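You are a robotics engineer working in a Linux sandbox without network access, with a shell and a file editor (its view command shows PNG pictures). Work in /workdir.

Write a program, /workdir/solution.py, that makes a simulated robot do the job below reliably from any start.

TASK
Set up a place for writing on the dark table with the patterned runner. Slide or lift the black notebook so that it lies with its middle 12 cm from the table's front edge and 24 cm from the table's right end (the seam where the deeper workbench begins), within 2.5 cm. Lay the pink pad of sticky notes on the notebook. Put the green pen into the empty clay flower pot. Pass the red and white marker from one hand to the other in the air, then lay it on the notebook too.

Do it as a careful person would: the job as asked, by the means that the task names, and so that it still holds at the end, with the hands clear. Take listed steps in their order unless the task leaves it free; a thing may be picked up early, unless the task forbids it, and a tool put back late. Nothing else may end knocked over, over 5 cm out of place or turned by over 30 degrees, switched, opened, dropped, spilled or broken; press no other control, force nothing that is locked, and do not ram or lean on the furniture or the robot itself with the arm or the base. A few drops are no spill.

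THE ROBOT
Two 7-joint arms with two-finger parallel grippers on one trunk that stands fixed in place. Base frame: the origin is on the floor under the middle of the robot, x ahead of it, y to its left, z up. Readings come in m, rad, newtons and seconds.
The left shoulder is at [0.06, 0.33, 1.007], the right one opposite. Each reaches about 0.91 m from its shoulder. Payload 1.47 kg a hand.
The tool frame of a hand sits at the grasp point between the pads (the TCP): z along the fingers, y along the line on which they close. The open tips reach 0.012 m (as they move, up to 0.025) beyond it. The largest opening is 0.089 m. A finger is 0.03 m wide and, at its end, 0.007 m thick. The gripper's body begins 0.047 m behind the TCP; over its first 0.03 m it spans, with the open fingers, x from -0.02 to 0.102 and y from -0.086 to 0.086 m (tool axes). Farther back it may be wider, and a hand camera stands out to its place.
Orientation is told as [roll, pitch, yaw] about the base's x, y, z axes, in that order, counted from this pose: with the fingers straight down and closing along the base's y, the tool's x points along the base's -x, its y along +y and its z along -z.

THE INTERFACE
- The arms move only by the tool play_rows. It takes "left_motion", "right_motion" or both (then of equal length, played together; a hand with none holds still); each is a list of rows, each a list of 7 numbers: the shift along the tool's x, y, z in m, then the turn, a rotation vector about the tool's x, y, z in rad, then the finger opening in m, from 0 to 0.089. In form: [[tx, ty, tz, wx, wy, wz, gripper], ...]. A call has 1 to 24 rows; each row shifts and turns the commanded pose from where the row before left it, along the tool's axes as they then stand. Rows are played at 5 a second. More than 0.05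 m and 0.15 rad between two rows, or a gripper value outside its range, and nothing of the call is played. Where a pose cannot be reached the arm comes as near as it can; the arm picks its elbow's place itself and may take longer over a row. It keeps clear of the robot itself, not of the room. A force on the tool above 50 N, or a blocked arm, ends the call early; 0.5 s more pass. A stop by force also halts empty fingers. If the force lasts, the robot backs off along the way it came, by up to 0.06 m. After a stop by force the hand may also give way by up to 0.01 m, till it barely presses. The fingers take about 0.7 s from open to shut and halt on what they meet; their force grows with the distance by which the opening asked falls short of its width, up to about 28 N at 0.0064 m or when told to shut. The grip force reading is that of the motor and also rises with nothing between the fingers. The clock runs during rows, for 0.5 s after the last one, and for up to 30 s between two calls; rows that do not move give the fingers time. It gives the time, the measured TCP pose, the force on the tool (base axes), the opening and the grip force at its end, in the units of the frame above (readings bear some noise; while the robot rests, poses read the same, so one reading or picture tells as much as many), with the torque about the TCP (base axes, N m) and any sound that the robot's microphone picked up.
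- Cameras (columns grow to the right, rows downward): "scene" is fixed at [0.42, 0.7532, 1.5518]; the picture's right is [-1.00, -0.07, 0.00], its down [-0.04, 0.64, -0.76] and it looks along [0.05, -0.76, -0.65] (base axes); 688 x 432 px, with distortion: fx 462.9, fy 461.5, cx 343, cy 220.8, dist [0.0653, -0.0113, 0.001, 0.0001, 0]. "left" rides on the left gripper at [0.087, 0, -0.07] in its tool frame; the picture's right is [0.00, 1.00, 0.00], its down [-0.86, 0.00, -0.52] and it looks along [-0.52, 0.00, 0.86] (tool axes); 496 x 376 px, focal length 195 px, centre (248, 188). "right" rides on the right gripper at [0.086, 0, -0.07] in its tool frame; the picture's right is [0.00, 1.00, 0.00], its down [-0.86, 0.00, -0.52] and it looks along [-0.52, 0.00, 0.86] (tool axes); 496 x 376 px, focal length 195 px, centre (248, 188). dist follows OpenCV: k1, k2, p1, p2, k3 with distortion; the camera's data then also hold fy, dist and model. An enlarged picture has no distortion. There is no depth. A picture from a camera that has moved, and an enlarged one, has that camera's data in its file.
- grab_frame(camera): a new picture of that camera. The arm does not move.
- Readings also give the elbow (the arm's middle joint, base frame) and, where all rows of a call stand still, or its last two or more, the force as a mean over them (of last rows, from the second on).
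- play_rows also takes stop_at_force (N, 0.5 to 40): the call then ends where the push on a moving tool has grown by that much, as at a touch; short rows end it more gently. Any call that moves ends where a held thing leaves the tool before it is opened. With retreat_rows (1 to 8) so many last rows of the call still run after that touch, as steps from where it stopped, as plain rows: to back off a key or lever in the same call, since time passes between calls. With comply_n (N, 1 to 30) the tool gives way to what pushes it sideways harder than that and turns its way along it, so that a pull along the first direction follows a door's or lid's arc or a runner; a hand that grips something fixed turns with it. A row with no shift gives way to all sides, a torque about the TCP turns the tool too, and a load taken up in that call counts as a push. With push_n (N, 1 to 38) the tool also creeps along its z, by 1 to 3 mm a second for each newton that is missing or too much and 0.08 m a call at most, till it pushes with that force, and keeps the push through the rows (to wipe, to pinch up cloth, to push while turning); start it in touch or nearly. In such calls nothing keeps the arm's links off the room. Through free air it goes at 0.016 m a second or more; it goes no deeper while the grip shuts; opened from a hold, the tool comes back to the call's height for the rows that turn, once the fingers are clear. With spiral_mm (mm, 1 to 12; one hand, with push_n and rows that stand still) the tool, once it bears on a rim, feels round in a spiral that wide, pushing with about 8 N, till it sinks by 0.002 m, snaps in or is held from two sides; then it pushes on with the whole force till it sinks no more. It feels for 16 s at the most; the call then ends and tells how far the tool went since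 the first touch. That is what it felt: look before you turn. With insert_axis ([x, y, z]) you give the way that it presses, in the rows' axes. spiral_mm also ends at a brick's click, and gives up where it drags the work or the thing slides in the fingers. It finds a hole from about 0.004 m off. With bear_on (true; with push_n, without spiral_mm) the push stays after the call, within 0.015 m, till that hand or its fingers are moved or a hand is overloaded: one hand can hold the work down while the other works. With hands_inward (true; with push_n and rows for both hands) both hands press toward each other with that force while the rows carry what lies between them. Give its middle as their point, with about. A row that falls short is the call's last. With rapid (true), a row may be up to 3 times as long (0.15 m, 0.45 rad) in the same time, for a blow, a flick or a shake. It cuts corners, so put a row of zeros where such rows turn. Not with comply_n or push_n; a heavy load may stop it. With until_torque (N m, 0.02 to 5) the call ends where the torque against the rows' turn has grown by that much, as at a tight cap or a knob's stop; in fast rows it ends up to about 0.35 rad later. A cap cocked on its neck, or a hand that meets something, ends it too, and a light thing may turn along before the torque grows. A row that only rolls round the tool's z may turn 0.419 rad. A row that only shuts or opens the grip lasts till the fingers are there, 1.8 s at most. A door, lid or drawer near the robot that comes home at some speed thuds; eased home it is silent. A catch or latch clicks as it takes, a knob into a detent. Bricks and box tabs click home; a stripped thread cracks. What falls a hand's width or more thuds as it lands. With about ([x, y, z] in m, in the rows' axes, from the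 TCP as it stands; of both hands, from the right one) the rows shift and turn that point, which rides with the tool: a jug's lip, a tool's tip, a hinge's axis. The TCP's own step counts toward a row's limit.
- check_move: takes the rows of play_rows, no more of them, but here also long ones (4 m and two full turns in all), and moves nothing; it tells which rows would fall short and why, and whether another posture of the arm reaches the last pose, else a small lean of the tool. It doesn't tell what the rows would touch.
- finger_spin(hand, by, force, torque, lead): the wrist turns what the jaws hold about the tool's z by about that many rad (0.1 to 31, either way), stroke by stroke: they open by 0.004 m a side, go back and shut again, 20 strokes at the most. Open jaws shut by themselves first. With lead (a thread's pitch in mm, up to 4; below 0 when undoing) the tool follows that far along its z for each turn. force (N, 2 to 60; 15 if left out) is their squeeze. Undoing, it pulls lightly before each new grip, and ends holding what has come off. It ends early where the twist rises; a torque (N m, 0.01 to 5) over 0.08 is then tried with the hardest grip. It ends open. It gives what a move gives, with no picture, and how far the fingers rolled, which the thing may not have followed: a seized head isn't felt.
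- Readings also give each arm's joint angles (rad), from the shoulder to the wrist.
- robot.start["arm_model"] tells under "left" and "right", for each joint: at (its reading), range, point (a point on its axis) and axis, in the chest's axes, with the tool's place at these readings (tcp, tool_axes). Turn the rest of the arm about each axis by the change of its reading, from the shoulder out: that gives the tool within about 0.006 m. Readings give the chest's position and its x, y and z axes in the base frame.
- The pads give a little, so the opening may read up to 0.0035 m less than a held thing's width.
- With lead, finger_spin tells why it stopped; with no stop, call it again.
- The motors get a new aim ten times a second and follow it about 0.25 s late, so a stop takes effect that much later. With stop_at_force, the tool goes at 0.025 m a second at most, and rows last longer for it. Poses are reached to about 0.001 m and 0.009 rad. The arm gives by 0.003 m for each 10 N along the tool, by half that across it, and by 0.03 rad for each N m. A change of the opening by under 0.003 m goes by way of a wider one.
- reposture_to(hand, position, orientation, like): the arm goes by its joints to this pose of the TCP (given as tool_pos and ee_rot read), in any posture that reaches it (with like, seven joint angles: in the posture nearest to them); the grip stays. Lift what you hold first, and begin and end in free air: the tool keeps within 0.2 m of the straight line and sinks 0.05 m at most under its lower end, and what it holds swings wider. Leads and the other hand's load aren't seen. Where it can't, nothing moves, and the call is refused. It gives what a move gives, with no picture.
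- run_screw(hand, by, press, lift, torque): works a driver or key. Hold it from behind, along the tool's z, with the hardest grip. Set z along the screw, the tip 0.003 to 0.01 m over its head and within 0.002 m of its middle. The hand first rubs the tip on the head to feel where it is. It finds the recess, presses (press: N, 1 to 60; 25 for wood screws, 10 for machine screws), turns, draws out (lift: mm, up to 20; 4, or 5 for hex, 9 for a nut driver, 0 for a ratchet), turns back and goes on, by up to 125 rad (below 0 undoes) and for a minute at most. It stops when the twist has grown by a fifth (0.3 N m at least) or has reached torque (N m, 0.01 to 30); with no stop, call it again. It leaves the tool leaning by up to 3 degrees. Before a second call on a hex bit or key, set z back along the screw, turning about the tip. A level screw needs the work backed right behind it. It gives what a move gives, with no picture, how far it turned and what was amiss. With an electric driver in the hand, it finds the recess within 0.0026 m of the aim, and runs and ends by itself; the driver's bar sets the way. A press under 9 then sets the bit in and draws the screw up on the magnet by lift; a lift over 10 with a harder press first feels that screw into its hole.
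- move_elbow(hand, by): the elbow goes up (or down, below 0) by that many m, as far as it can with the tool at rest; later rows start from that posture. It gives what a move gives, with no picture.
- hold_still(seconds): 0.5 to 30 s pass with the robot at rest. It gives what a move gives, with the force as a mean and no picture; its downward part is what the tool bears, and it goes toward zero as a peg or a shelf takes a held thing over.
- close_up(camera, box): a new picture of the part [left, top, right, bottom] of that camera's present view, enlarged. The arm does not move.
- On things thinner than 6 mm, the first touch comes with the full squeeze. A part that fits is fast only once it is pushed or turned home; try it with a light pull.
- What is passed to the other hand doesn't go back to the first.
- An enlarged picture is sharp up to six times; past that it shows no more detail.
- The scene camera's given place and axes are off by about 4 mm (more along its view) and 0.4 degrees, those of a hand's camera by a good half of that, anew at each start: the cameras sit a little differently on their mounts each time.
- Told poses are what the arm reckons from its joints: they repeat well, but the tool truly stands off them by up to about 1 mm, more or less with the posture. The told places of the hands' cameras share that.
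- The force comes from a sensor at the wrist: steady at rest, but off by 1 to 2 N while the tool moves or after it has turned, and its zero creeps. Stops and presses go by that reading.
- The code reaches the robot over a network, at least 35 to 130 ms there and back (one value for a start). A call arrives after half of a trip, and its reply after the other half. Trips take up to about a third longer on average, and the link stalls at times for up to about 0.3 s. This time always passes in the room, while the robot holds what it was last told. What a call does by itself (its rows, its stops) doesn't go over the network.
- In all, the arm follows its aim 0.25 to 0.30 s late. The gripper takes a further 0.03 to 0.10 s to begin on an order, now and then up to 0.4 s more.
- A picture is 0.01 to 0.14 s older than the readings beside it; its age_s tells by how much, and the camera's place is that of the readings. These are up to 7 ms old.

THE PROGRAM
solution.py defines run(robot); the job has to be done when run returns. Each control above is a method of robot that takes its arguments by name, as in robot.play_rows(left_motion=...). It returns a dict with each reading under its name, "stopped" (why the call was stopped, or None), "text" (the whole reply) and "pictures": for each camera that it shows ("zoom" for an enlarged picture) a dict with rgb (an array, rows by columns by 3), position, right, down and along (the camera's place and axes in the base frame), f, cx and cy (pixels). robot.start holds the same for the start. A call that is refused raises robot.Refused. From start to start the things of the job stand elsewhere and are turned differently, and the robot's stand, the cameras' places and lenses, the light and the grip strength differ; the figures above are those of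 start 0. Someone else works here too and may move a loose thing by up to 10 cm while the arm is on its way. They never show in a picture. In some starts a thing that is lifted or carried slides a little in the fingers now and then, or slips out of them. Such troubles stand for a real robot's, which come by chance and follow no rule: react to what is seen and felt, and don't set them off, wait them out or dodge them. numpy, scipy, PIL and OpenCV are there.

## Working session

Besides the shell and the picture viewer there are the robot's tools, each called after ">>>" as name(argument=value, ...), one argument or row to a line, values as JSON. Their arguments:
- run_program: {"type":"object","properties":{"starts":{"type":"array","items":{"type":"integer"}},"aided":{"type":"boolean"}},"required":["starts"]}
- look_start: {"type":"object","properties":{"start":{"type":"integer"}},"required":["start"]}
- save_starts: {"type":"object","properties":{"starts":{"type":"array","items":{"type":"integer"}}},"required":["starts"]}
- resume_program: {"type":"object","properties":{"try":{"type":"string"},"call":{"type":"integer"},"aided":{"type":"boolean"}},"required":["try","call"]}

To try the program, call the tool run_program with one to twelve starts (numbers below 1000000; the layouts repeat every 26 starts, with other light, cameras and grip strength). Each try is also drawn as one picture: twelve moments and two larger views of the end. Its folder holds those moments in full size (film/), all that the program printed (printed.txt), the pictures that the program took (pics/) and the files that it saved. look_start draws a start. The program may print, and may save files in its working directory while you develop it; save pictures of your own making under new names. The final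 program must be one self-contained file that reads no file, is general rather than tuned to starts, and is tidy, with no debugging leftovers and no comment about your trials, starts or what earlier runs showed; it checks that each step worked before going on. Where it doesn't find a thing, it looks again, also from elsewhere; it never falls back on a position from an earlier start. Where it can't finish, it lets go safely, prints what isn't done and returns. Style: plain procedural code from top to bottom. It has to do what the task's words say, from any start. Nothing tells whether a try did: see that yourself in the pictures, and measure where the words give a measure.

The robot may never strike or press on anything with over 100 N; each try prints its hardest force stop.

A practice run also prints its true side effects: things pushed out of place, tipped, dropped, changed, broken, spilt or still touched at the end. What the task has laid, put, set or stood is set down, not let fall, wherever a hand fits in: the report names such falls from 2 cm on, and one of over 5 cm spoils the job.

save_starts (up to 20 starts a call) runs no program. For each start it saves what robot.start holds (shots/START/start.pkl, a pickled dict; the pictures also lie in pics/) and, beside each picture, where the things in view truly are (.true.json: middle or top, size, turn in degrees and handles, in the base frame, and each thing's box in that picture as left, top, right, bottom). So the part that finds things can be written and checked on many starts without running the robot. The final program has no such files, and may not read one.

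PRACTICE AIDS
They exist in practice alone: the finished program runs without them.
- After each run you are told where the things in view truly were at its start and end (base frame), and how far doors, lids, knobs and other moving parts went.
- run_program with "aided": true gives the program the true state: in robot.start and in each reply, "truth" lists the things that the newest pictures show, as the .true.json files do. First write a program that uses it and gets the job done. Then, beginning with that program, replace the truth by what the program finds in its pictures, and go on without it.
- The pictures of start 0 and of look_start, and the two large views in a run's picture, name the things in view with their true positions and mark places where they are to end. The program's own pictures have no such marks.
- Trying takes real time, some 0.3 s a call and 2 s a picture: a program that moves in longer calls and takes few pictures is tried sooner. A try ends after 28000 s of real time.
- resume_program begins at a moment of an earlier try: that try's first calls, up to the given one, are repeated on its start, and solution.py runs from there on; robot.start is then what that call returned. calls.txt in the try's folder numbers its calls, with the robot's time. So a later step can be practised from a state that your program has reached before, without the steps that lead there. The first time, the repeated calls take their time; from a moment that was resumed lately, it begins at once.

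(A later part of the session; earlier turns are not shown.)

```bash
cd /workdir && cat src/c_plan.py src/d_move.py
```

```text
# ------------------------------------------------------ poses and free room
#
# A pose is [x, y, z, yaw, roll, pitch]: from fingers down, the hand pitches
# about its closing line, rolls about its heading and yaws. Its camera is on
# the side opposite the heading. The functions here take one pose or many.

SHOULDER = {"left": np.array([0.06, 0.33, 1.007]), "right": np.array([0.06, -0.33, 1.007])}
OTHER = {"left": "right", "right": "left"}
UPPER_ARM, FOREARM, WRIST_BACK, WRIST_SIDE = 0.2977, 0.3512, 0.247, 0.076
FINGERS_DOWN = np.diag([-1.0, 1.0, -1.0])
WIDE = 0.089
CAMERA = np.array([0.087, 0.0, -0.07])
CAMERA_AXES = np.array([[0.0, -0.856, -0.517], [1.0, 0.0, 0.0], [0.0, -0.517, 0.856]])

# The hands keep out of the crowded parts of the table, the runner and the far
# left: where each begins, from the table's front right corner, and its height.
CROWDED = [(0.365, -1.0, 0.18), (0.33, 0.45, 0.35), (0.245, 0.755, 0.115), (0.2, 0.82, 0.07), (0.0, 0.96, 0.2)]


def tool_axes(poses):
    return Rotation.from_euler("ZXY", poses[..., 3:], degrees=True).as_matrix() @ FINGERS_DOWN


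def unwound(hand, poses):
    """The poses with their yaw counted so that the wrist never passes its stop."""
    poses = np.array(poses, float)
    outward = heading((poses[..., :3] - SHOULDER[hand]).T)
    poses[..., 3] = outward + (poses[..., 3] - outward) % 360
    return poses


def in_reach(hand, poses, spare=1.0):
    """Whether the elbow stays bent and the wrist off its stop and its straight position."""
    axes = tool_axes(poses)
    fingers = axes[..., 2]
    flange = poses[..., :3] - WRIST_BACK * fingers - SHOULDER[hand]
    forearm = flange
    for _ in range(4):
        side = forearm - fingers * np.sum(forearm * fingers, -1, keepdims=True)
        bend = np.linalg.norm(side, axis=-1)
        wrist = flange - WRIST_SIDE * side / bend[..., None]
        span = np.linalg.norm(wrist, axis=-1)
        dip = np.arccos(np.clip((FOREARM ** 2 + span ** 2 - UPPER_ARM ** 2) / (2 * FOREARM * span), -1, 1))
        slope = np.arcsin(wrist[..., 2] / span) - dip - 0.22
        outward = np.arctan2(wrist[..., 1], wrist[..., 0])
        forearm = np.stack([np.cos(slope) * np.cos(outward), np.cos(slope) * np.sin(outward), np.sin(slope)], -1)
    twist = np.degrees(np.arctan2(np.sum(side * axes[..., 1], -1), np.sum(side * axes[..., 0], -1)))
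    return ((span < UPPER_ARM + FOREARM - 0.003 - 0.006 * spare) & (span > 0.22)
            & (bend > 0.25 + 0.15 * spare) & (abs(twist) < 168 - 8 * spare))


def tip_length(opening):
    """How far the fingertips stand beyond the grasp point; they swing on an arc."""
    return np.sqrt(0.055 ** 2 - (opening / 2 - 0.009) ** 2) - 0.030


def hand_balls(opening):
    """The hand's shape as balls (x, y, z, radius) in its tool frame."""
    tip, half = tip_length(opening), opening / 2
    balls = [(0.093, 0, -0.08, 0.021), (0.06, 0, -0.105, 0.01), (-0.04, 0, -0.095, 0.022),
             (-0.04, 0, -0.115, 0.022), (0.003, 0, -0.07, 0.026), (0, 0, -0.15, 0.045),
             (0, 0, -0.2, 0.05), (0, 0, -0.25, 0.06)]
    for side in (-1, 1):
        balls += [(0, side * (half + 0.018), tip - 0.055, 0.015), (0, side * (half + 0.032), -0.07, 0.012),
                  (0.003, side * 0.03, -0.07, 0.026), (0, side * 0.02, -0.11, 0.035)]
        for x in (-0.009, 0.009):
            balls += [(x, side * (half + 0.003), tip - 0.004, 0.004), (x, side * (half + 0.007), tip - 0.017, 0.007),
                      (x, side * (half + 0.007), tip - 0.035, 0.008)]
    return np.array(balls)


def placed(poses, points):
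    """Points of the tool frame in the base frame."""
    return poses[..., None, :3] + points @ np.swapaxes(tool_axes(poses), -1, -2)


def outline(thing):
    """Nine points spread over a thing."""
    length, width, _ = SIZE[thing["name"]] * (0.38 if thing["name"] == "pot" else 0.5)
    across = thing.get("across", np.cross(UP, thing["along"]))
    return np.array([thing["middle"] + a * length * thing["along"] + b * width * across
                     for a in (-1, 0, 1) for b in (-1, 0, 1)])


def outside(thing, points):
    """How far points lie outside a thing's footprint (below 0: inside)."""
    offset = points - thing["middle"]
    if thing["name"] == "pot":
        return np.linalg.norm(offset[..., :2], axis=-1) - SIZE["pot"][0] / 2
    length, width, _ = SIZE[thing["name"]] / 2
    return np.maximum(abs(offset @ thing["along"]) - length, abs(offset @ np.cross(UP, thing["along"])) - width)


def clearance(w, hand, poses, opening, ignore=()):
    """The least gap between the hand, with what it holds, and all but the table top."""
    balls = hand_balls(opening)
    load = w["held"][hand]
    if load and load["name"] not in ignore:
        balls = np.r_[balls, np.c_[outline(load), np.full(9, 0.004)]]
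    points = placed(poses, balls[:, :3])
    back, left, height = np.moveaxis((points - w["corner"]) @ w["table axes"], -1, 0)
    gaps = [np.maximum(np.maximum(x - back, y - left), height - z) for x, y, z in CROWDED]
    for name, thing in w["things"].items():
        if name in ignore:
            continue
        beside = outside(thing, points)
        if name != "pot":
            gaps.append(np.maximum(beside, points[..., 2] - thing["foot"] - SIZE[name][2]))
            continue
        above = height - SIZE[name][2]
        gaps.append(np.hypot(beside + 0.003 - 0.15 * np.minimum(above, 0), np.maximum(above, 0)) - 0.004)
        if w["pen in pot"]:
            gaps.append(np.maximum(beside - 0.015, above - 0.05))
    if "hand" not in ignore:
        others = hand_balls(w["opening"][OTHER[hand]])
        for middle, radius in zip(placed(pose_of(w, OTHER[hand]), others[:, :3]), others[:, 3]):
            gaps.append(np.linalg.norm(points - middle, axis=-1) - radius - 0.015)
    return (np.min(gaps, axis=0) - balls[:, 3]).min(-1)


def ranked(w, hand, poses, costs, opening, ignore=()):
    """Numbers of the poses that are in reach and clear, the cheapest and roomiest first."""
    poses = unwound(hand, poses)
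    numbers = np.flatnonzero(in_reach(hand, poses))
    if len(numbers) == 0:
        return numbers
    gaps = clearance(w, hand, poses[numbers], opening, ignore)
    turns = abs(poses[numbers, 3] - pose_of(w, hand)[3])
    order = np.argsort(np.array(costs)[numbers] + 4 * ramp(gaps, 0.025, 0) ** 2 + turns / 360)
    return numbers[order][gaps[order] > -0.001]


def easiest(w, hand, poses, costs, opening, ignore=()):
    order = ranked(w, hand, poses, costs, opening, ignore)
    if len(order) == 0:
        raise RuntimeError(f"the {hand} hand has no clear pose in reach")
    return unwound(hand, poses[order[0]])


def pose_with(point, at, yaw, roll=0.0, pitch=0.0):
    """The pose so turned that has the tool-frame `point` at the place `at`."""
    pose = np.array([0.0, 0.0, 0.0, yaw, roll, pitch])
    pose[:3] = at - tool_axes(pose) @ point
    return pose


def shifted(pose, shift):
    return pose + np.r_[shift, 0, 0, 0]


def lowest_tip(pose, opening):
    """Height of the lowest corner of the fingertips."""
    tip = tip_length(opening)
    corners = [(a * x, b * (opening / 2 + y), tip - z) for a in (-1, 1) for b in (-1, 1)
               for x, y, z in ((0.013, 0.006, 0), (0.015, 0.006, 0.004), (0.01, 0.014, 0.01))]
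    return placed(pose, np.array(corners))[:, 2].min()


def drawn_in(hand, pose):
    """The pose, moved toward the shoulder as far as needed to be in reach."""
    inward = unit((SHOULDER[hand] - pose[:3]) * [1, 1, 0])
    poses = np.array([shifted(pose, pull * inward) for pull in np.arange(0, 0.2, 0.01)])
    return poses[np.argmax(in_reach(hand, poses))]


def steps_through(poses, stride, turn):
    """Poses at most `stride` and `turn` apart on the lines through the given ones."""
    steps = []
    for start, end in zip(poses, poses[1:]):
        count = max(np.linalg.norm((end - start)[:3]) / stride, abs((end - start)[3:]).sum() / turn)
        steps += list(np.linspace(start, end, int(np.ceil(count)) + 1)[1:])
    return np.array(steps or poses[-1:])


# ------------------------------------------------------------------ moving

PARKED = {"left": [0.36, 0.42, 1.2, 90, 0, 0], "right": [0.36, -0.42, 1.2, 270, 0, 0]}


def pose_of(w, hand):
    turn = Rotation.from_euler("xyz", w["reading"][hand + "_ee_rot"])
    return unwound(hand, np.r_[w["reading"][hand + "_tool_pos"], turn.as_euler("ZXY", degrees=True)])


def rows_for(start, steps, opening):
    poses = np.vstack([start, steps])
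    axes = tool_axes(poses)
    shifts = np.einsum("nji,nj->ni", axes[:-1], np.diff(poses[:, :3], axis=0))
    turns = Rotation.from_matrix(np.swapaxes(axes[:-1], 1, 2) @ axes[1:]).as_rotvec()
    return np.c_[shifts, turns, np.full(len(steps), opening)].tolist()


def check_hold(w, hand):
    """Raise if the fingers are not as far apart as what they should hold is wide."""
    load = w["held"][hand]
    if load and not -0.006 < w["reading"][hand + "_grip_width"] - SIZE[load["name"]][1] < 0.007:
        w["held"][hand] = None
        raise RuntimeError(f"the {load['name']} is not in the {hand} hand")


def glide(w, hand, poses, stride=0.035, **options):
    """Move on straight lines through the poses. True if a touch that was asked for ended it."""
    start = pose_of(w, hand)
    steps = steps_through([start] + list(poses), stride, 8)
    rows = rows_for(start, steps, w["opening"][hand])
    for first in range(0, len(rows), 24):
        w["reading"] = w["robot"].play_rows(**{hand + "_motion": rows[first:first + 24]}, **options)
        check_hold(w, hand)
        stop = w["reading"]["stopped"]
        if stop and "held thing left" in stop:
            w["reading"] = w["robot"].hold_still(seconds=0.5)
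            check_hold(w, hand)
            passed = np.linalg.norm((steps - pose_of(w, hand)) * [1, 1, 1, 0.002, 0.002, 0.002], axis=1).argmin()
            return glide(w, hand, steps[passed:], stride + 0.001, **options)
        if stop and "stop_at_force" in options:
            return True
        if stop:
            raise RuntimeError(stop)
    miss = pose_of(w, hand) - steps[-1]
    if np.linalg.norm(miss[:3]) > 0.012 or abs(miss[3:]).max() > 4:
        raise RuntimeError(f"the {hand} hand did not get where it was sent")
    return False


def feel(w, hand, pose, force=4):
    """Move slowly to the pose and stop at a touch. True if there was one."""
    return glide(w, hand, [pose], 0.004, stop_at_force=force)


def set_fingers(w, hand, opening, rows=1):
    """Open or shut the fingers; more rows do it more slowly."""
    openings = np.linspace(min(w["reading"][hand + "_grip_width"], WIDE), opening, rows + 1)[1:]
    w["opening"][hand] = opening
    w["reading"] = w["robot"].play_rows(**{hand + "_motion": [[0.0] * 6 + [max(float(g), 0.0)] for g in openings]})


def travel(w, hand, goal, ignore=()):
    """Go to a pose by the lowest of several ways that is clear and in reach."""
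    start, goal = pose_of(w, hand), unwound(hand, goal)
    opening = max(w["opening"][hand], w["reading"][hand + "_grip_width"])
    ends = clearance(w, hand, np.array([start, goal]), opening, ignore)
    ways = [[goal]]
    for rise, pull in itertools.product((0, 0.04, 0.08, 0.13, 0.19), (0, 0.06, 0.14)):
        height = max(start[2], goal[2]) + rise
        first, last = (drawn_in(hand, shifted(pose, (height - pose[2]) * UP)) for pose in (start, goal))
        ways.append([first, shifted(first, -pull * X), shifted(last, -pull * X), last, goal])
    choices = []
    for number, way in enumerate(ways):
        steps = steps_through([start] + way, 0.01, 5)
        if in_reach(hand, steps, 0)[3:].all():
            from_ends = np.linalg.norm(steps[:, None, :3] - [start[:3], goal[:3]], axis=2)
            wanted = np.minimum((ends + 0.1 * from_ends).min(1) - 0.004, 0.015)
            choices.append((max((wanted - clearance(w, hand, steps, opening, ignore)).max(), 0), number))
    for lack, number in sorted(choices)[:8]:
        steps = steps_through([start] + ways[number], 0.1, 30)
        rows = rows_for(start, steps[:24], w["opening"][hand])
        if lack < 0.012 and "fall short" not in w["robot"].check_move(**{hand + "_motion": rows})["text"]:
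            glide(w, hand, ways[number], 0.025 if w["held"][hand] else 0.04)
            return
    raise RuntimeError(f"the {hand} hand finds no clear way")


def swing(w, hand, pose):
    """Go through free air, by the joints, to a pose with the elbow up."""
    pose = unwound(hand, pose)
    outward = np.radians(heading(pose[:3] - SHOULDER[hand]))
    sign = 1 if hand == "right" else -1
    like = [sign * outward, 0.0, 0.0, 1.5, 0.0, 1.5, sign * (outward + np.pi - np.radians(pose[3]))]
    turn = Rotation.from_euler("ZXY", pose[3:], degrees=True).as_euler("xyz")
    w["reading"] = w["robot"].reposture_to(hand=hand, position=pose[:3].tolist(), orientation=turn.tolist(),
                                           like=[float(angle) for angle in like])


def park(w, hand):
    """Take the empty hand out of the way, in front of the table."""
    pose = pose_of(w, hand)
    goal = np.array(PARKED[hand], float)
    if np.linalg.norm(pose[:3] - goal[:3]) < 0.02:
        return
    goal[3] = np.clip(pose[3], 70, 290)
    travel(w, hand, goal)
    if abs(w["reading"][hand + "_joint angles"][2]) > 0.6:
        swing(w, hand, goal)
```

```bash
cd /workdir && cat src/e_look.py src/z_debug.py
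```

```text
# ----------------------------------------------------------------- looking

# From these poses each hand sees its half of the table from several sides.
STATIONS = {
    "right": [[0.54, -0.2, 1.17, 330, 0, 10], [0.55, -0.27, 1.2, 270, 0, 30],
              [0.46, -0.3, 1.17, 180, 0, 25], [0.56, -0.15, 1.17, 110, 0, 10]],
    "left": [[0.54, 0.2, 1.17, 30, 0, 10], [0.55, 0.22, 1.2, 90, 0, 30],
             [0.46, 0.2, 1.17, 180, 0, 25], [0.56, 0.12, 1.17, 250, 0, 10]],
}
# How high above its foot each thing's pattern lies.
LEVEL = {"notebook": 0.017, "pad": 0.008, "pen": 0.005, "marker": 0.009, "pot": 0.099}


def snap(w, camera):
    picture = w["robot"].grab_frame(camera=camera)["pictures"][camera]
    return remounted(picture, w["mount"][camera])


def hidden(eye, points, poses, openings):
    """Which points the hands at these poses hide from the eye."""
    rays = points - eye
    lengths = np.linalg.norm(rays, axis=1)
    covered = np.zeros(len(points), bool)
    for pose, opening in zip(poses, openings):
        balls = hand_balls(opening)
        middles = placed(pose, balls[:, :3]) - eye
        ahead = middles @ (rays.T / lengths)
        beside = np.sum(middles ** 2, 1)[:, None] - ahead ** 2
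        covered |= ((ahead > 0.03) & (ahead < lengths) & (beside < balls[:, 3:] ** 2)).any(0)
    return covered


def spot(w, picture, name, near=None):
    """Look for a thing on the table or the notebook, near a place or all over, and note it."""
    centre = w["corner"] + w["table axes"] @ [0.2, 0.4, 0] if near is None else near
    span = (0.22, 0.52) if near is None else (0.04, 0.04)
    notebook = w["things"].get("notebook") if name in ("pad", "pen", "marker") else None
    feet = [w["corner"][2]]
    if notebook and (near is None or outside(notebook, near) < 0.04):
        feet.append(w["corner"][2] + SIZE["notebook"][2])
    poses = [pose_of(w, hand) for hand in SHOULDER]
    openings = [w["reading"][hand + "_grip_width"] for hand in SHOULDER]
    found = []
    for foot in feet:
        thing = locate(picture, name, np.r_[centre[:2], foot + LEVEL[name]], span)
        if not thing or (len(feet) > 1 and (outside(notebook, thing["middle"]) < 0) != (foot == feet[1])):
            continue
        points = outline(thing)
        if (pixels_of(picture, points)[2] & ~hidden(picture["position"], points, poses, openings)).sum() >= 8:
            found.append(dict(thing, foot=foot))
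    if found:
        w["things"][name] = max(found, key=lambda thing: thing["score"])
    return bool(found)


def nearer_hand(point):
    return "left" if point[1] > 0 else "right"


def view_pose(w, hand, points, eyes, ignore=()):
    """A pose from which the hand's camera, at one of the `eyes`, sees all the points."""
    poses, costs = [], []
    for (number, eye), yaw, roll, pitch in itertools.product(enumerate(eyes), range(0, 360, 20),
                                                             (-20, 0, 20), (-20, 0, 20)):
        pose = pose_with(CAMERA, eye, yaw, roll, pitch)
        x, y, depth = ((points - eye) @ tool_axes(pose) @ CAMERA_AXES).T
        if (abs(x) < 1.05 * depth).all() and (-0.8 * depth < y).all() and (y < 0.1 * depth).all():
            poses.append(pose)
            costs.append(0.3 * number + (abs(roll) + abs(pitch)) / 100)
    return easiest(w, hand, poses, costs, WIDE, ignore)


def look_down(w, hand, thing):
    """A picture of a thing's place from above."""
    park(w, OTHER[hand])
    inward = unit((SHOULDER[hand] - thing["middle"]) * [1, 1, 0])
    above = np.r_[thing["middle"][:2], w["corner"][2] + 0.3]
    eyes = [above + pull * inward for pull in (0, 0.05, 0.1, 0.16)]
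    w["opening"][hand] = WIDE
    travel(w, hand, view_pose(w, hand, outline(thing), eyes))
    return snap(w, hand)


def find(w, name, hand=None):
    """Measure a thing from above. If it is not where it was, search the table for it."""
    for source in ["memory", "scene"] + [(side, pose) for side in STATIONS for pose in STATIONS[side]]:
        if source == "scene":
            for side in SHOULDER:
                park(w, side)
            seen = spot(w, snap(w, "scene"), name)
        elif source != "memory":
            park(w, OTHER[source[0]])
            travel(w, *source)
            seen = spot(w, snap(w, source[0]), name)
        else:
            seen = name in w["things"]
        for _ in range(2):
            if seen:
                thing = w["things"][name]
                picture = look_down(w, hand or nearer_hand(thing["middle"]), thing)
                if spot(w, picture, name, thing["middle"]):
                    return w["things"][name]
                del w["things"][name]
                seen = spot(w, picture, name)
    raise RuntimeError(f"the {name} is nowhere to be seen")


def table_corner(pictures):
    """The table's front right corner and axes, from its front edge and the seam."""
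    on_edge = []
    for picture, aside in itertools.product(pictures, (-0.12, 0.12)):
        edge = locate(picture, "front edge", np.array([0.45, picture["position"][1] + aside, TABLE_HEIGHT]), (0.16, 0))
        if edge:
            on_edge.append(edge["middle"])
    if len(on_edge) < 3:
        return None
    x, y, _ = np.array(on_edge).T
    pairs = [[i, j] for i, j in itertools.combinations(range(len(x)), 2) if abs(y[i] - y[j]) > 0.2]
    if not pairs:
        return None
    agreeing = max((abs(np.polyval(np.polyfit(y[pair], x[pair], 1), y) - x) < 0.005 for pair in pairs), key=np.sum)
    slope, offset = np.polyfit(y[agreeing], x[agreeing], 1)
    left = unit(np.array([slope, 1, 0]))
    back = np.cross(left, UP)
    start = np.array([offset, 0, TABLE_HEIGHT])
    seams = [locate(picture, "seam", start + 0.17 * back - 0.4 * left, (0, 0.2))
             for picture in pictures if picture["position"][1] < 0]
    ends = np.array([(seam["middle"] - start) @ left for seam in seams if seam])
    agreeing = max((ends[abs(ends - end) < 0.006] for end in ends), key=len, default=[])
    if len(agreeing) < 2:
        return None
    return start + np.mean(agreeing) * left, np.column_stack([back, left, UP])


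def survey(w):
    """Look over the table, true up the hand cameras, and find the table's corner and the things."""
    pictures = []
    for nudge in ([0, 0, 0], [-0.05, -0.07, -0.02], [0.02, -0.14, -0.04]):
        for hand, stations in STATIONS.items():
            park(w, OTHER[hand])
            w["mount"][hand] = np.zeros(6)
            views = []
            for station in stations:
                travel(w, hand, shifted(station, nudge))
                views.append(snap(w, hand))
            w["mount"][hand] = mount_error(views)
            pictures += [remounted(view, w["mount"][hand]) for view in views]
        table = table_corner(pictures)
        if table:
            break
    else:
        raise RuntimeError("the table's front edge and right end were not found")
    w["corner"], w["table axes"] = table
    park(w, "left")
    for name in SIZE:
        spot(w, w["robot"].start["pictures"]["scene"], name)
        guess = w["things"].pop(name, {}).get("middle")
        if guess is not None:
            pictures.sort(key=lambda picture: np.linalg.norm(picture["position"] - guess))
        if not any(spot(w, picture, name, near) for near in (guess, None) for picture in pictures):
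            find(w, name)




# ======== development only ========
import pickle as _pk, time as _tm, traceback as _tb
_L=open('log.txt','w'); _D={'d':0,'n':0,'T':{},'calls':0}
np.set_printoptions(precision=4,suppress=True,linewidth=250)
def _log(*a):
    _L.write('  '*_D['d']+' '.join(str(x) for x in a)+'\n'); _L.flush()
def _s(x):
    if isinstance(x,dict):
        if 'robot' in x: _D['w']=x; return ''
        if 'rgb' in x: return 'pic%s'%x.get('n')
        return '{'+' '.join(_s(v) for k,v in x.items() if k!='across')+'}'
    if isinstance(x,(list,tuple)): return '('+' '.join(_s(v) for v in (x if len(x)<7 else x[-1:]))+')'
    if isinstance(x,np.ndarray):
        if x.ndim>1: return 'arr'
        return '['+' '.join(('%.4f' if i<3 or abs(x).max()<0.1 else '%.0f')%v for i,v in enumerate(x))+']'
    if isinstance(x,(float,np.floating)): return '%.4f'%x
    if callable(x): return ''
    return str(x)
def _wrap(name,one=False):
    f=globals()[name]
    def g(*a,**k):
        head=name+' '+' '.join(_s(x) for x in a)+(' '+str(k) if k else '')
        if not one: _log(head)
        _D['d']+=1
        try: r=f(*a,**k)
        except Exception as e:
            _D['d']-=1; _log('!!',head if one else name,repr(e)[:200]); raise
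        _D['d']-=1
        if one: _log(head,'->',_s(r))
        elif r is not None: _log('  ->',_s(r))
        return r
    globals()[name]=g
_snap=snap
def snap(w,camera):
    p=_snap(w,camera); _D['n']+=1; p['n']=_D['n']
    _pk.dump(dict(p,truth=dict(_D['T']),reading={k:v for k,v in w['reading'].items() if k!='pictures'},held=w['held']),open('p%03d.pkl'%_D['n'],'wb')); _log('snap',camera,_D['n']); return p
for _n in 'travel glide find pick_up lay_down survey carry_out pass_marker let_go take_hold park swing set_fingers free_hands'.split(): _wrap(_n)
for _n in 'locate mount_error table_corner choose_grip'.split(): _wrap(_n,True)
class _R:
    def __init__(s,r): s._r=r; s.start=r.start; s.Refused=r.Refused
    def __getattr__(s,n):
        def f(**k):
            r=getattr(s._r,n)(**k); _D['calls']+=1
            h='left' if 'left_motion' in k or k.get('hand')=='left' else 'right'
            if 'time_s' in r: _log('#%d'%_D['calls'],'t',r['time_s'],r[h+'_tool_pos'],'w',r[h+'_grip_width'],'F',r[h+'_ft_force'],'q',np.round(r[h+'_joint angles'],1).tolist(),(r['stopped'] or '')[:75])
            elif n=='check_move' and 'short' in r['text']: _log('#%d'%_D['calls'],r['text'][:200])
            for t in r.get('truth',[]):
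                if t['name'] in('black notebook','sticky notes','pen','marker pen','clay plant pot') and _D['T'].get(t['name'])!=t:
                    _D['T'][t['name']]=t; _log('TRUE',t['name'],t['centre'],t['yaw'],t['tilt'])
            return r
        return f
_run=run
def run(robot):
    t=_tm.time()
    try: _run(_R(robot))
    except Exception: _log(_tb.format_exc()); raise
    _log('real',_tm.time()-t,'touch',_D['w'].get('touch'))
```

```bash
cd /workdir && cat src/f_job.py
```

```text
# ----------------------------------------------------------- taking things

# Where along a thing it may be gripped, and how wide the fingers stand before.
GRIPS = {"pad": ([0.0], WIDE), "pen": ([-0.042, 0.04], 0.034), "marker": ([-0.04, 0.04], 0.04)}


def grip_pose(thing, offset, yaw, roll, pitch):
    """The pose for gripping a lying thing, with the fingertips just over what it lies on."""
    name = thing["name"]
    _, width, height = SIZE[name]
    point = np.r_[(thing["middle"] + offset * thing["along"])[:2], thing["foot"] + height / 2]
    pose = pose_with(tip_length(width) * UP, point, yaw, roll, pitch)
    room = min(lowest_tip(pose, width), lowest_tip(pose, GRIPS[name][1])) - thing["foot"]
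    fingers = tool_axes(pose)[:, 2]
    return shifted(pose, fingers * (room - (0.002 if name == "pad" else 0.001)) / -fingers[2])


def choose_grip(w, hand, thing, picture):
    """The best (offset, turn, roll, pitch): upright, roomy, and with bare table under the fingers."""
    offsets, opening = GRIPS[thing["name"]]
    rgb, _ = flat_view(picture, np.r_[thing["middle"][:2], thing["foot"]], (X, Y), (130, 130), 0.001)
    busy = cues(rgb, 0.001)["busy"]
    landing = np.array([(x, side * (opening / 2 + y), tip_length(opening)) for side in (-1, 1)
                        for x in np.linspace(-0.018, 0.018, 13) for y in (0.002, 0.005, 0.008, 0.011)])
    turns = range(0, 360, 90 if thing["name"] == "pad" else 180)
    rolls = {"pad": [0], "pen": range(-8, 9, 4), "marker": range(-18, 19, 3)}[thing["name"]]
    grips = list(itertools.product(offsets, turns, rolls, range(-35, 36, 7)))
    poses, costs = [], []
    for offset, turn, roll, pitch in grips:
        poses.append(grip_pose(thing, offset, heading(thing["along"]) + turn, roll, pitch))
        rows, columns = np.round((placed(poses[-1], landing) - thing["middle"])[:, :2].T / 0.001).astype(int) + 130
        costs.append((roll / 9) ** 2 + (pitch / 20) ** 2 + 4 * busy[rows, columns].mean() + 0.3 * (offset > 0))
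    order = ranked(w, hand, poses, costs, opening, (thing["name"],) + under(w, thing))
    if len(order) == 0:
        raise RuntimeError(f"the {hand} hand cannot get at the {thing['name']}")
    return grips[order[0]]


def under(w, thing):
    """The names of what a thing lies on, the table aside."""
    return ("notebook",) if thing["foot"] > w["corner"][2] + 0.005 else ()


def take_hold(w, hand, thing):
    """Shut the fingers on a thing and note how it sits in the hand."""
    set_fingers(w, hand, max(SIZE[thing["name"]][1] - 0.014, 0.0), 3)
    pose = pose_of(w, hand)
    axes = tool_axes(pose)
    along = thing["along"] if thing["name"] != "pad" else toward(pose[3])
    w["held"][hand] = {"name": thing["name"], "middle": (thing["middle"] - pose[:3]) @ axes * [1, 0, 1],
                       "along": unit(along @ axes * [1, 0, 1]), "across": Y}
    check_hold(w, hand)


def pick_up(w, hand, name):
    """Find a thing, look again from just over it, grip it and lift it a little."""
    thing = find(w, name, hand)
    offset, turn, roll, pitch = choose_grip(w, hand, thing, snap(w, hand))
    pose = unwound(hand, grip_pose(thing, offset, heading(thing["along"]) + turn, roll, pitch))
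    travel(w, hand, drawn_in(hand, shifted(pose, 0.15 * UP)))
    picture = snap(w, hand)
    for other in set(w["things"]) - {"notebook"}:
        spot(w, picture, other, w["things"][other]["middle"]) or spot(w, picture, other)
    over = drawn_in(hand, shifted(pose, 0.045 * UP))
    w["opening"][hand] = WIDE if clearance(w, hand, over, WIDE) > 0.012 else GRIPS[name][1]
    travel(w, hand, over)
    seen = spot(w, snap(w, hand), name, thing["middle"])
    now = w["things"][name]
    period = 90 if name == "pad" else 360
    turned = (heading(now["along"]) - heading(thing["along"]) + period / 2) % period - period / 2
    if not seen or np.linalg.norm(now["middle"] - thing["middle"]) > 0.012 or abs(turned) > 10:
        raise RuntimeError(f"the {name} is no longer where it was")
    pose = unwound(hand, grip_pose(now, offset, pose[3] + turned, roll, pitch))
    w["opening"][hand] = GRIPS[name][1]
    glide(w, hand, [shifted(pose, 0.022 * UP)], 0.008)
    if feel(w, hand, pose):
        if pose_of(w, hand)[2] > pose[2] + 0.003:
            glide(w, hand, [over])
            raise RuntimeError(f"a finger met something beside the {name}")
        glide(w, hand, [shifted(pose_of(w, hand), 0.0015 * UP)])
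    try:
        take_hold(w, hand, now)
    except RuntimeError:
        set_fingers(w, hand, GRIPS[name][1])
        glide(w, hand, [over])
        raise
    del w["things"][name]
    glide(w, hand, [drawn_in(hand, shifted(pose, 0.04 * UP))], 0.01)


def let_go(w, hand):
    """Open the fingers slowly and just enough, and note where the thing is left."""
    load, w["held"][hand] = w["held"][hand], None
    name, pose = load["name"], pose_of(w, hand)
    set_fingers(w, hand, GRIPS[name][1], 5)
    middle = placed(pose, load["middle"])[0]
    return {"name": name, "middle": middle, "foot": middle[2] - SIZE[name][2] / 2,
            "along": toward(heading(tool_axes(pose) @ load["along"]))}


def lay_down(w, hand, places, foot, ignore=()):
    """Lay what the hand holds level at the best of the places (point, direction, cost)."""
    load = w["held"][hand]
    name = load["name"]
    level = np.degrees(np.arctan(load["along"][2] / load["along"][0]))
    tilts = [(roll, 0) for roll in range(-25, 26, 5)] if name != "pad" else \
        list(itertools.product((-4, 0, 4), (-10, -5, 0, 5, 10)))
    poses, costs = [], []
    for (point, direction, cost), turn, (roll, pitch) in itertools.product(
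            places, range(0, 360, 90 if name == "pad" else 180), tilts):
        pose = pose_with(load["middle"], np.r_[point[:2], foot + SIZE[name][2] / 2],
                         direction + turn, roll, level + pitch)
        poses.append(pose)
        costs.append(cost + np.hypot(roll, pitch) / (5 if name == "pad" else 15))
    pose = easiest(w, hand, poses, costs, GRIPS[name][1], ignore)
    travel(w, hand, drawn_in(hand, shifted(pose, 0.025 * UP)))
    if not feel(w, hand, shifted(pose, -0.006 * UP), 3) and not feel(w, hand, shifted(pose, -0.025 * UP), 3):
        raise RuntimeError(f"there is nothing under the {name}")
    glide(w, hand, [shifted(pose_of(w, hand), 0.0015 * UP)])
    thing = let_go(w, hand)
    glide(w, hand, [shifted(pose_of(w, hand), -0.05 * tool_axes(pose)[:, 2])], 0.012)
    w["things"][name] = thing


def on_notebook(w, back, left):
    """A point on the cover, counted from its middle, and the cover's direction."""
    notebook = w["things"]["notebook"]
    along = notebook["along"] * np.sign(notebook["along"][0])
    return notebook["middle"] + back * along + left * np.cross(UP, along), heading(along)


# --------------------------------------------------------------- the steps

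def notebook_goal(w):
    return w["corner"] + w["table axes"] @ [FROM_FRONT, FROM_END, LEVEL["notebook"]]


def notebook_is_placed(w, within=0.01):
    return np.linalg.norm((find(w, "notebook")["middle"] - notebook_goal(w))[:2]) < within


def notebook_track(w, notebook):
    """Poses of the notebook's middle on the roomiest way to its goal, ending square to the table."""
    start = np.r_[notebook["middle"], heading(notebook["along"]), 0, 0]
    turn = (heading(w["table axes"][:, 0]) - start[3] + 90) % 180 - 90
    end = np.r_[notebook_goal(w), start[3] + turn, 0, 0]
    back, left, _ = w["table axes"].T
    others = [thing for name, thing in w["things"].items() if name != "notebook" and not under(w, thing)]
    points = np.vstack([outline(thing) if thing["name"] != "pot" else
                        [thing["middle"] + 0.043 * toward(angle) for angle in range(0, 360, 20)] for thing in others])
    best = (-np.inf, None)
    for lane, (leave, join) in itertools.product((0.085, 0.07, 0.05, 0.035), ((0.4, 0.7), (0.05, 0.85), (0.05, 1))):
        corners = [start + share * (end - start) for share in (leave, join)]
        corners = [shifted(pose, (lane - (pose[:3] - w["corner"]) @ back) * back) for pose in corners]
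        for track in ([start, end], [start] + corners + [end]):
            steps = steps_through(track, 0.01, 3)
            gaps = [outside({"name": "notebook", "middle": pose[:3], "along": toward(pose[3])}, points).min()
                    for pose in steps]
            merit = -np.sum(ramp(np.array(gaps), 0.02, -0.03) ** 2) - 0.002 * len(steps)
            if merit > best[0]:
                best = (merit, np.vstack([start, steps]))
    return best[1]


def slide_notebook(w):
    """Press two fingertips on the cover, clear of its band, and draw it along."""
    notebook = find(w, "notebook", "right")
    track = notebook_track(w, notebook)
    spread, choices = 0.075, []
    for hand, aside, turn in itertools.product(SHOULDER, (0, -0.02, 0.02, -0.04, 0.04), (0, 180)):
        poses = np.array([shifted(pose, aside * toward(pose[3] + 90) + (tip_length(spread) + 0.001) * UP)
                          for pose in track]) + [0, 0, 0, turn, 0, 0]
        poses[:, 3] += unwound(hand, poses[0])[3] - poses[0, 3]
        good = in_reach(hand, poses) & (clearance(w, hand, poses, spread, ("notebook", "hand")) > 0.004)
        count = np.argmin(np.r_[good, False])
        choices.append((count - 10 * abs(aside) - 0.5 * (hand == "left"), hand, poses[:count]))
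    _, hand, poses = max(choices, key=lambda choice: choice[0])
    if len(poses) < 2:
        raise RuntimeError("no hand can get at the notebook")
    park(w, OTHER[hand])
    w["opening"][hand] = spread
    travel(w, hand, drawn_in(hand, shifted(poses[0], 0.13 * UP)))
    if (not spot(w, snap(w, hand), "notebook", notebook["middle"])
            or np.linalg.norm(w["things"]["notebook"]["middle"] - notebook["middle"]) > 0.012):
        raise RuntimeError("the notebook is no longer where it was")
    glide(w, hand, [shifted(poses[0], 0.015 * UP)])
    if not feel(w, hand, shifted(poses[0], -0.008 * UP), 3):
        glide(w, hand, [shifted(poses[0], 0.04 * UP)])
        raise RuntimeError("the fingers did not meet the notebook")
    w["touch"] = pose_of(w, hand)[2] - tip_length(spread)
    try:
        w["reading"] = w["robot"].play_rows(**{hand + "_motion": [[0.0] * 6 + [spread]] * 2}, push_n=11)
        poses[:, 2] = pose_of(w, hand)[2]
        glide(w, hand, poses[1:], 0.012, push_n=11)
    finally:
        pose = pose_of(w, hand)
        w["things"]["notebook"]["middle"] = notebook["middle"] + (pose - poses[0])[:3] * [1, 1, 0]
        glide(w, hand, [shifted(pose, 0.01 * UP), drawn_in(hand, shifted(pose, 0.05 * UP))], 0.02)


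def lay_pad(w):
    find(w, "notebook")
    hand = "left"
    pick_up(w, hand, "pad")
    places = []
    for back, left, turn in itertools.product((-0.005, -0.02), (0.05, 0.056), (0, -20, 20, 45)):
        point, direction = on_notebook(w, back, left)
        places.append((point, direction + turn, abs(turn) / 20 - 10 * back + 10 * left))
    lay_down(w, hand, places, w["corner"][2] + SIZE["notebook"][2], ("notebook",))


def lies_on_notebook(w, name):
    notebook = find(w, "notebook")
    if not spot(w, snap(w, nearer_hand(notebook["middle"])), name):
        return False
    thing = w["things"][name]
    return bool(under(w, thing)) and outside(notebook, outline(thing)).max() < 0.012


def pad_is_laid(w):
    return lies_on_notebook(w, "pad")


def stand_pen(w):
    """Grip the pen near one end, tip the hand over and lower the other end to the pot's floor."""
    hand = "left"
    pot = find(w, "pot", hand)
    w["pen in pot"] = False
    pick_up(w, hand, "pen")
    load = w["held"][hand]
    free = load["along"] * np.sign(load["along"] @ load["middle"])
    end = load["middle"] + free * SIZE["pen"][0] / 2
    floor = np.r_[pot["middle"][:2], pot["foot"] + 0.008]
    poses, costs = [], []
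    for yaw, pitch in itertools.product(range(0, 360, 10), range(-80, 81, 4)):
        down = tool_axes(np.array([0, 0, 0, yaw, 0, pitch])) @ free
        lean = np.degrees(np.arccos(-down[2]))
        if 12 < lean < 28:
            poses.append(pose_with(end, floor + 0.018 * unit(down * [1, 1, 0]), yaw, 0, pitch))
            costs.append(abs(pitch) / 40)
    overs = [shifted(pose, 0.115 * UP) for pose in poses]
    roomy = ranked(w, hand, overs, costs, 0.01)
    order = [n for n in ranked(w, hand, poses, costs, 0.025, ("pen",)) if n in roomy]
    if not order:
        raise RuntimeError("the hand cannot get over the pot")
    pose, over = unwound(hand, [poses[order[0]], overs[order[0]]])
    travel(w, hand, over)
    feel(w, hand, shifted(pose, -0.008 * UP), 3)
    if pose_of(w, hand)[2] > pose[2] + 0.025:
        glide(w, hand, [over], 0.015)
        raise RuntimeError("the pen did not go down into the pot")
    glide(w, hand, [shifted(pose_of(w, hand), 0.002 * UP)])
    let_go(w, hand)
    glide(w, hand, [shifted(pose_of(w, hand), 0.015 * UP - 0.03 * tool_axes(pose)[:, 2]),
                    shifted(pose, 0.08 * UP - 0.06 * tool_axes(pose)[:, 2])], 0.012)
    w["pen in pot"] = True


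def pen_is_in_pot(w):
    pot = find(w, "pot")
    picture = snap(w, nearer_hand(pot["middle"]))
    rgb, _ = flat_view(picture, pot["middle"], (X, Y), (50, 50), 0.001)
    mouth = np.hypot(*np.mgrid[-50:51, -50:51]) < 50
    w["pen in pot"] = cues(rgb, 0.001)["green"][mouth].sum() > 60
    return w["pen in pot"]


def receiving_pose(giver_pose, middle, along, roll, turn):
    """The pose in which the other hand takes the marker's free end."""
    free = along * np.sign(along @ (middle - giver_pose[:3]))
    ahead = free if turn == 0 else -free
    closing = Rotation.from_rotvec(np.radians(roll) * ahead).apply(unit(np.cross(UP, ahead)))
    angles = Rotation.from_matrix(np.column_stack([ahead, closing, np.cross(ahead, closing)])).as_euler("ZXY", True)
    return pose_with((tip_length(SIZE["marker"][1]) - 0.008) * UP, middle + 0.036 * free, *angles)


def pass_marker(w, giver):
    """Hold the marker level between the arms, look at it from the other hand, and take it over."""
    taker, load = OTHER[giver], w["held"][giver]
    aside = 1 if giver == "right" else -1
    plans = []
    for back, left, height, yaw, turn in itertools.product((0.13, 0.17), (0, -0.06, 0.06), (0.1, 0.14, 0.19),
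                                                           range(0, 360, 15), (0, 180)):
        if abs(toward(yaw)[0]) < 0.8:
            continue
        middle = notebook_goal(w) + w["table axes"] @ [back - FROM_FRONT, left, height]
        level = np.degrees(np.arctan(load["along"][2] / load["along"][0]))
        give = unwound(giver, pose_with(load["middle"], middle, yaw, 50 * aside * np.sign(toward(yaw)[0]), level))
        along = tool_axes(give) @ load["along"]
        ahead = along * np.sign(along @ (middle - give[:3])) * (1 if turn == 0 else -1)
        roll = -50 * aside * np.sign(ahead[0])
        take = unwound(taker, receiving_pose(give, middle, along, roll, turn))
        ready = shifted(take, -0.07 * tool_axes(take)[:, 2])
        if in_reach(giver, give, 2) and in_reach(taker, np.array([take, ready]), 2).all():
            gap = min(clearance(w, giver, give, 0.04, ("hand",)),
                      clearance(w, taker, np.array([take, ready]), WIDE, ("hand",)).min())
            plans.append((10 * ramp(gap, 0.025, 0) + 10 * height + 3 * abs(left) + abs(toward(yaw)[1])
                          + 0.5 * (turn == 0), give, ready, roll, turn))
    if not plans:
        raise RuntimeError("the hands have no place to meet")
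    _, give, ready, roll, turn = min(plans, key=lambda plan: plan[0])
    travel(w, giver, give)
    w["opening"][taker] = WIDE
    travel(w, taker, shifted(ready, -0.06 * tool_axes(ready)[:, 2]))
    glide(w, taker, [ready])
    give = pose_of(w, giver)
    axes = tool_axes(give)
    seen = locate(snap(w, taker), "marker", placed(give, load["middle"])[0], (0.035, 0.035),
                  (axes[:, 0], axes[:, 2]), 0.7)
    check_hold(w, giver)
    if not seen:
        raise RuntimeError("the marker is not to be seen in the hand")
    take = unwound(taker, receiving_pose(give, seen["middle"], seen["along"], roll, turn))
    w["opening"][taker] = 0.05
    glide(w, taker, [shifted(take, -0.03 * tool_axes(take)[:, 2])], 0.012)
    if feel(w, taker, take, 5):
        glide(w, taker, [ready], 0.015)
        raise RuntimeError("the fingers met something on their way to the marker")
    take_hold(w, taker, seen)
    let_go(w, giver)
    glide(w, giver, [shifted(give, -0.09 * axes[:, 2])], 0.015)
    check_hold(w, taker)
    w["marker hand"] = taker
    park(w, giver)


def lay_marker(w):
    find(w, "notebook")
    if w["marker hand"]:
        pick_up(w, w["marker hand"], "marker")
    else:
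        pick_up(w, "right", "marker")
        pass_marker(w, "right")
    places = []
    for left, turn in itertools.product((-0.025, -0.04, -0.055), (0, -15, 15)):
        point, direction = on_notebook(w, 0, left)
        places.append((point, direction + turn, abs(turn) / 30 + 20 * abs(left + 0.04)))
    lay_down(w, w["marker hand"], places, w["corner"][2] + SIZE["notebook"][2], ("notebook",))


def marker_is_laid(w):
    return bool(w["marker hand"]) and lies_on_notebook(w, "marker")


def free_hands(w):
    """Set down on a free part of the table whatever is still held, and park both hands."""
    for hand in sorted(SHOULDER, key=lambda side: bool(w["held"][side])):
        if w["held"][hand]:
            here = pose_of(w, hand)[:3]
            points = [w["corner"] + w["table axes"] @ [back, left, 0]
                      for back in (0.1, 0.16, 0.25) for left in np.arange(0.1, 0.72 if back < 0.2 else 0.4, 0.05)]
            lay_down(w, hand, [(point, direction, 3 * np.linalg.norm(point - here))
                               for point in points for direction in (0, 90)], w["corner"][2])
        park(w, hand)


STEPS = [
    ("slide the notebook to its place", slide_notebook, notebook_is_placed),
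    ("lay the pad on the notebook", lay_pad, pad_is_laid),
    ("put the pen into the pot", stand_pen, pen_is_in_pot),
    ("pass the marker over and lay it on the notebook", lay_marker, marker_is_laid),
]


def carry_out(w, text, action, check):
    """Do a step until its check holds, a few times at most."""
    for _ in range(5):
        try:
            free_hands(w) if any(w["held"].values()) else None
            action(w)
            if check(w):
                return True
            print(f"Trying again to {text}: it does not look done")
        except (RuntimeError, w["robot"].Refused) as trouble:
            print(f"Trying again to {text}: {trouble}")
    return False


def run(robot):
    w = {"robot": robot, "reading": robot.start, "things": {}, "pen in pot": False, "marker hand": None,
         "held": {"left": None, "right": None}, "opening": {"left": WIDE, "right": WIDE},
         "mount": {camera: np.zeros(6) for camera in ("left", "right", "scene")},
         "corner": np.array([0.45, -0.4, TABLE_HEIGHT]), "table axes": np.eye(3)}
    survey(w)
    for step in STEPS:
        if not carry_out(w, *step):
            print("Not done:", step[0])
    free_hands(w)
```

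```bash
cd /workdir && ls runs && ls runs/007_start0 | head -80 && grep -n '!!' runs/007_start0/log.txt | cut -c1-200
```

```text
003_start0
004_start0
005_start11
005_start2
005_start24
005_start3
005_start4
005_start7
006_start24
007_start0
calls.txt
film
film.png
log.txt
p001.pkl
p002.pkl
p003.pkl
p004.pkl
p005.pkl
p006.pkl
p007.pkl
p008.pkl
p009.pkl
p010.pkl
p011.pkl
p012.pkl
p013.pkl
p014.pkl
p015.pkl
p016.pkl
p017.pkl
p018.pkl
p019.pkl
p020.pkl
p021.pkl
p022.pkl
p023.pkl
p024.pkl
p025.pkl
p026.pkl
p027.pkl
p028.pkl
p029.pkl
p030.pkl
p031.pkl
p032.pkl
p033.pkl
p034.pkl
p035.pkl
p036.pkl
p037.pkl
p038.pkl
p039.pkl
p040.pkl
p041.pkl
p042.pkl
p043.pkl
p044.pkl
p045.pkl
p046.pkl
p047.pkl
p048.pkl
p049.pkl
p050.pkl
pics
printed.txt
solution.py
402:    !! glide RuntimeError('the pen is not in the left hand')
403:  !! travel RuntimeError('the pen is not in the left hand')
608:    !! travel RuntimeError('the left hand finds no clear way')
609:  !! lay_down RuntimeError('the left hand finds no clear way')
```

```bash
cd /workdir && cat data.py t3.py mont.py show.py
```

```text
import pickle,json,glob,numpy as np,cv2
from scipy.spatial.transform import Rotation as Rot
def fix(p,x):
    A=np.c_[p['right'],p['down'],p['along']]; p=dict(p); p['position']=p['position']+A@x[:3]*1e-3
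    A=A@Rot.from_rotvec(x[3:]*1e-3).as_matrix(); p['right'],p['down'],p['along']=A.T; return p
def shots():
    for s in range(26):
        T={}
        for c in ('scene','left','right'):
            for t in json.load(open(f'shots/{s}/pics/000_{c}.true.json'))['things']: T[t['name']]=t
        d=pickle.load(open(f'shots/{s}/start.pkl','rb'))
        for c in ('scene','left','right'): yield f's{s}{c}',d['pictures'][c],T
def views():
    B=pickle.load(open('ba.pkl','rb'))
    for d in sorted(glob.glob('runs/005_*')):
        for h,n in (('R',4),('L',6)):
            for i in range(n):
                p=pickle.load(open(f'{d}/{h}{i+1}.pkl','rb')); yield f'{d[14:]}{h}{i+1}',fix(p,B[d,h]),p['truth']
def project(c,P):
    P=np.asarray(P)-c['position']; z=P@c['along']; x=P@c['right']/z; y=P@c['down']/z
    if 'dist' in c:
        k1,k2,p1,p2,k3=c['dist']; r=x*x+y*y; k=1+r*(k1+r*(k2+r*k3))
        x,y=x*k+2*p1*x*y+p2*(r+2*x*x),y*k+p1*(r+2*y*y)+2*p2*x*y
    return np.stack([c['f']*x+c['cx']-.5,c.get('fy',c['f'])*y+c['cy']-.5],-1)
def patch(c,t,L,W,res=0.001,z=None):
    a=np.radians(t['yaw']); u=np.array([np.cos(a),np.sin(a),0]); v=np.array([-u[1],u[0],0])
    U,V=np.meshgrid(np.arange(-L,L+1e-9,res),np.arange(-W,W+1e-9,res)); P=np.array(t['centre'])+U[...,None]*u+V[...,None]*v
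    if z: P[...,2]=z
    return cv2.remap(c['rgb'],project(c,P).astype('f4'),None,cv2.INTER_LINEAR)
import sys,time,collections
exec(open('src/a_head.py').read()+open('src/b_see.py').read())
from data import shots,views,project
N={'notebook':('black notebook',.917,180),'pad':('sticky notes',.905,90),'pen':('pen',.905,360),'marker':('marker pen',.909,360),'pot':('clay plant pot',.999,1)}
TH={k:v[1] for k,v in SEARCH.items()}
for k in SEARCH: SEARCH[k]=(SEARCH[k][0],-9)
src=list(views()) if sys.argv[1]=='v' else [s for s in shots() if 'scene' in s[0]]
for k in sys.argv[2:]:
    out=collections.defaultdict(list); t=time.time(); cnt=0
    for n,p,T in src:
        nb=T['black notebook']['centre']; ex,sy=nb[0]-0.05,nb[1]-0.511
        if k in N:
            o,z,m=N[k]; c=np.array(T[o]['centre']); c[2]=z
            r=locate(p,k,np.array([ex+0.19,sy+0.42,z]),(0.2,0.46)); e=np.linalg.norm(r['middle']-c); a=(heading(r['along'])-T[o]['yaw']+m/2)%m-m/2
        elif k=='seam':
            if n[-2]=='L': continue
            r=locate(p,k,np.array([ex+0.17,-0.39,.9]),(0,0.2)); e=r['middle'][1]-sy; a=heading(r['along'])
        else:
            r=locate(p,k,np.array([0.45,-0.15 if n[-2]!='L' else 0.35,.9]),(0.16,0)); e=r['middle'][0]-ex; a=heading(r['along'])
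        cnt+=1
        out[n[-2:]].append('%s%.2f/%.1f/%.0f'%('!' if abs(e)>0.012 and r['score']>TH[k] else '',r['score'],e*1000,a) if abs(e)<0.03 or r['score']>TH[k] else '(%.2f)'%r['score'])
    print(k,round((time.time()-t)/cnt,2))
    for v,l in out.items(): print('  ',v,' '.join(l))
import sys,pickle,numpy as np
from PIL import Image
def load(f):
    if f.endswith('.pkl'): return Image.fromarray(pickle.load(open(f,'rb'))['rgb'])
    return Image.open(f).convert('RGB')
out,cols=sys.argv[1],int(sys.argv[2]); ims=[load(f) for f in sys.argv[3:]]
w=max(i.width for i in ims);h=max(i.height for i in ims)
W=Image.new('RGB',(w*cols,h*((len(ims)+cols-1)//cols)))
for i,m in enumerate(ims): W.paste(m,(w*(i%cols),h*(i//cols)))
W.save(out)
import json,pickle,sys,numpy as np
for s in map(int,sys.argv[1:]):
    T={}
    for c in ('scene','left','right'):
        for t in json.load(open(f'shots/{s}/pics/000_{c}.true.json'))['things']: T[t['name']]=t
    d=pickle.load(open(f'shots/{s}/start.pkl','rb'))
    print('==',s,d['left_tool_pos'],d['right_tool_pos'],d['pictures']['scene']['position'],d['pictures']['scene']['f'],d['chest position'],d['pictures']['left']['f'])
    for n,t in T.items():
        if n in('notebook cover','elastic band'): 
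            if n=='notebook cover': print('   cover', t['pivot'],t['axis'])
            continue
        print('  ',n,t.get('centre',t.get('top')),t.get('size'),t.get('yaw'),t.get('tilt'))
```

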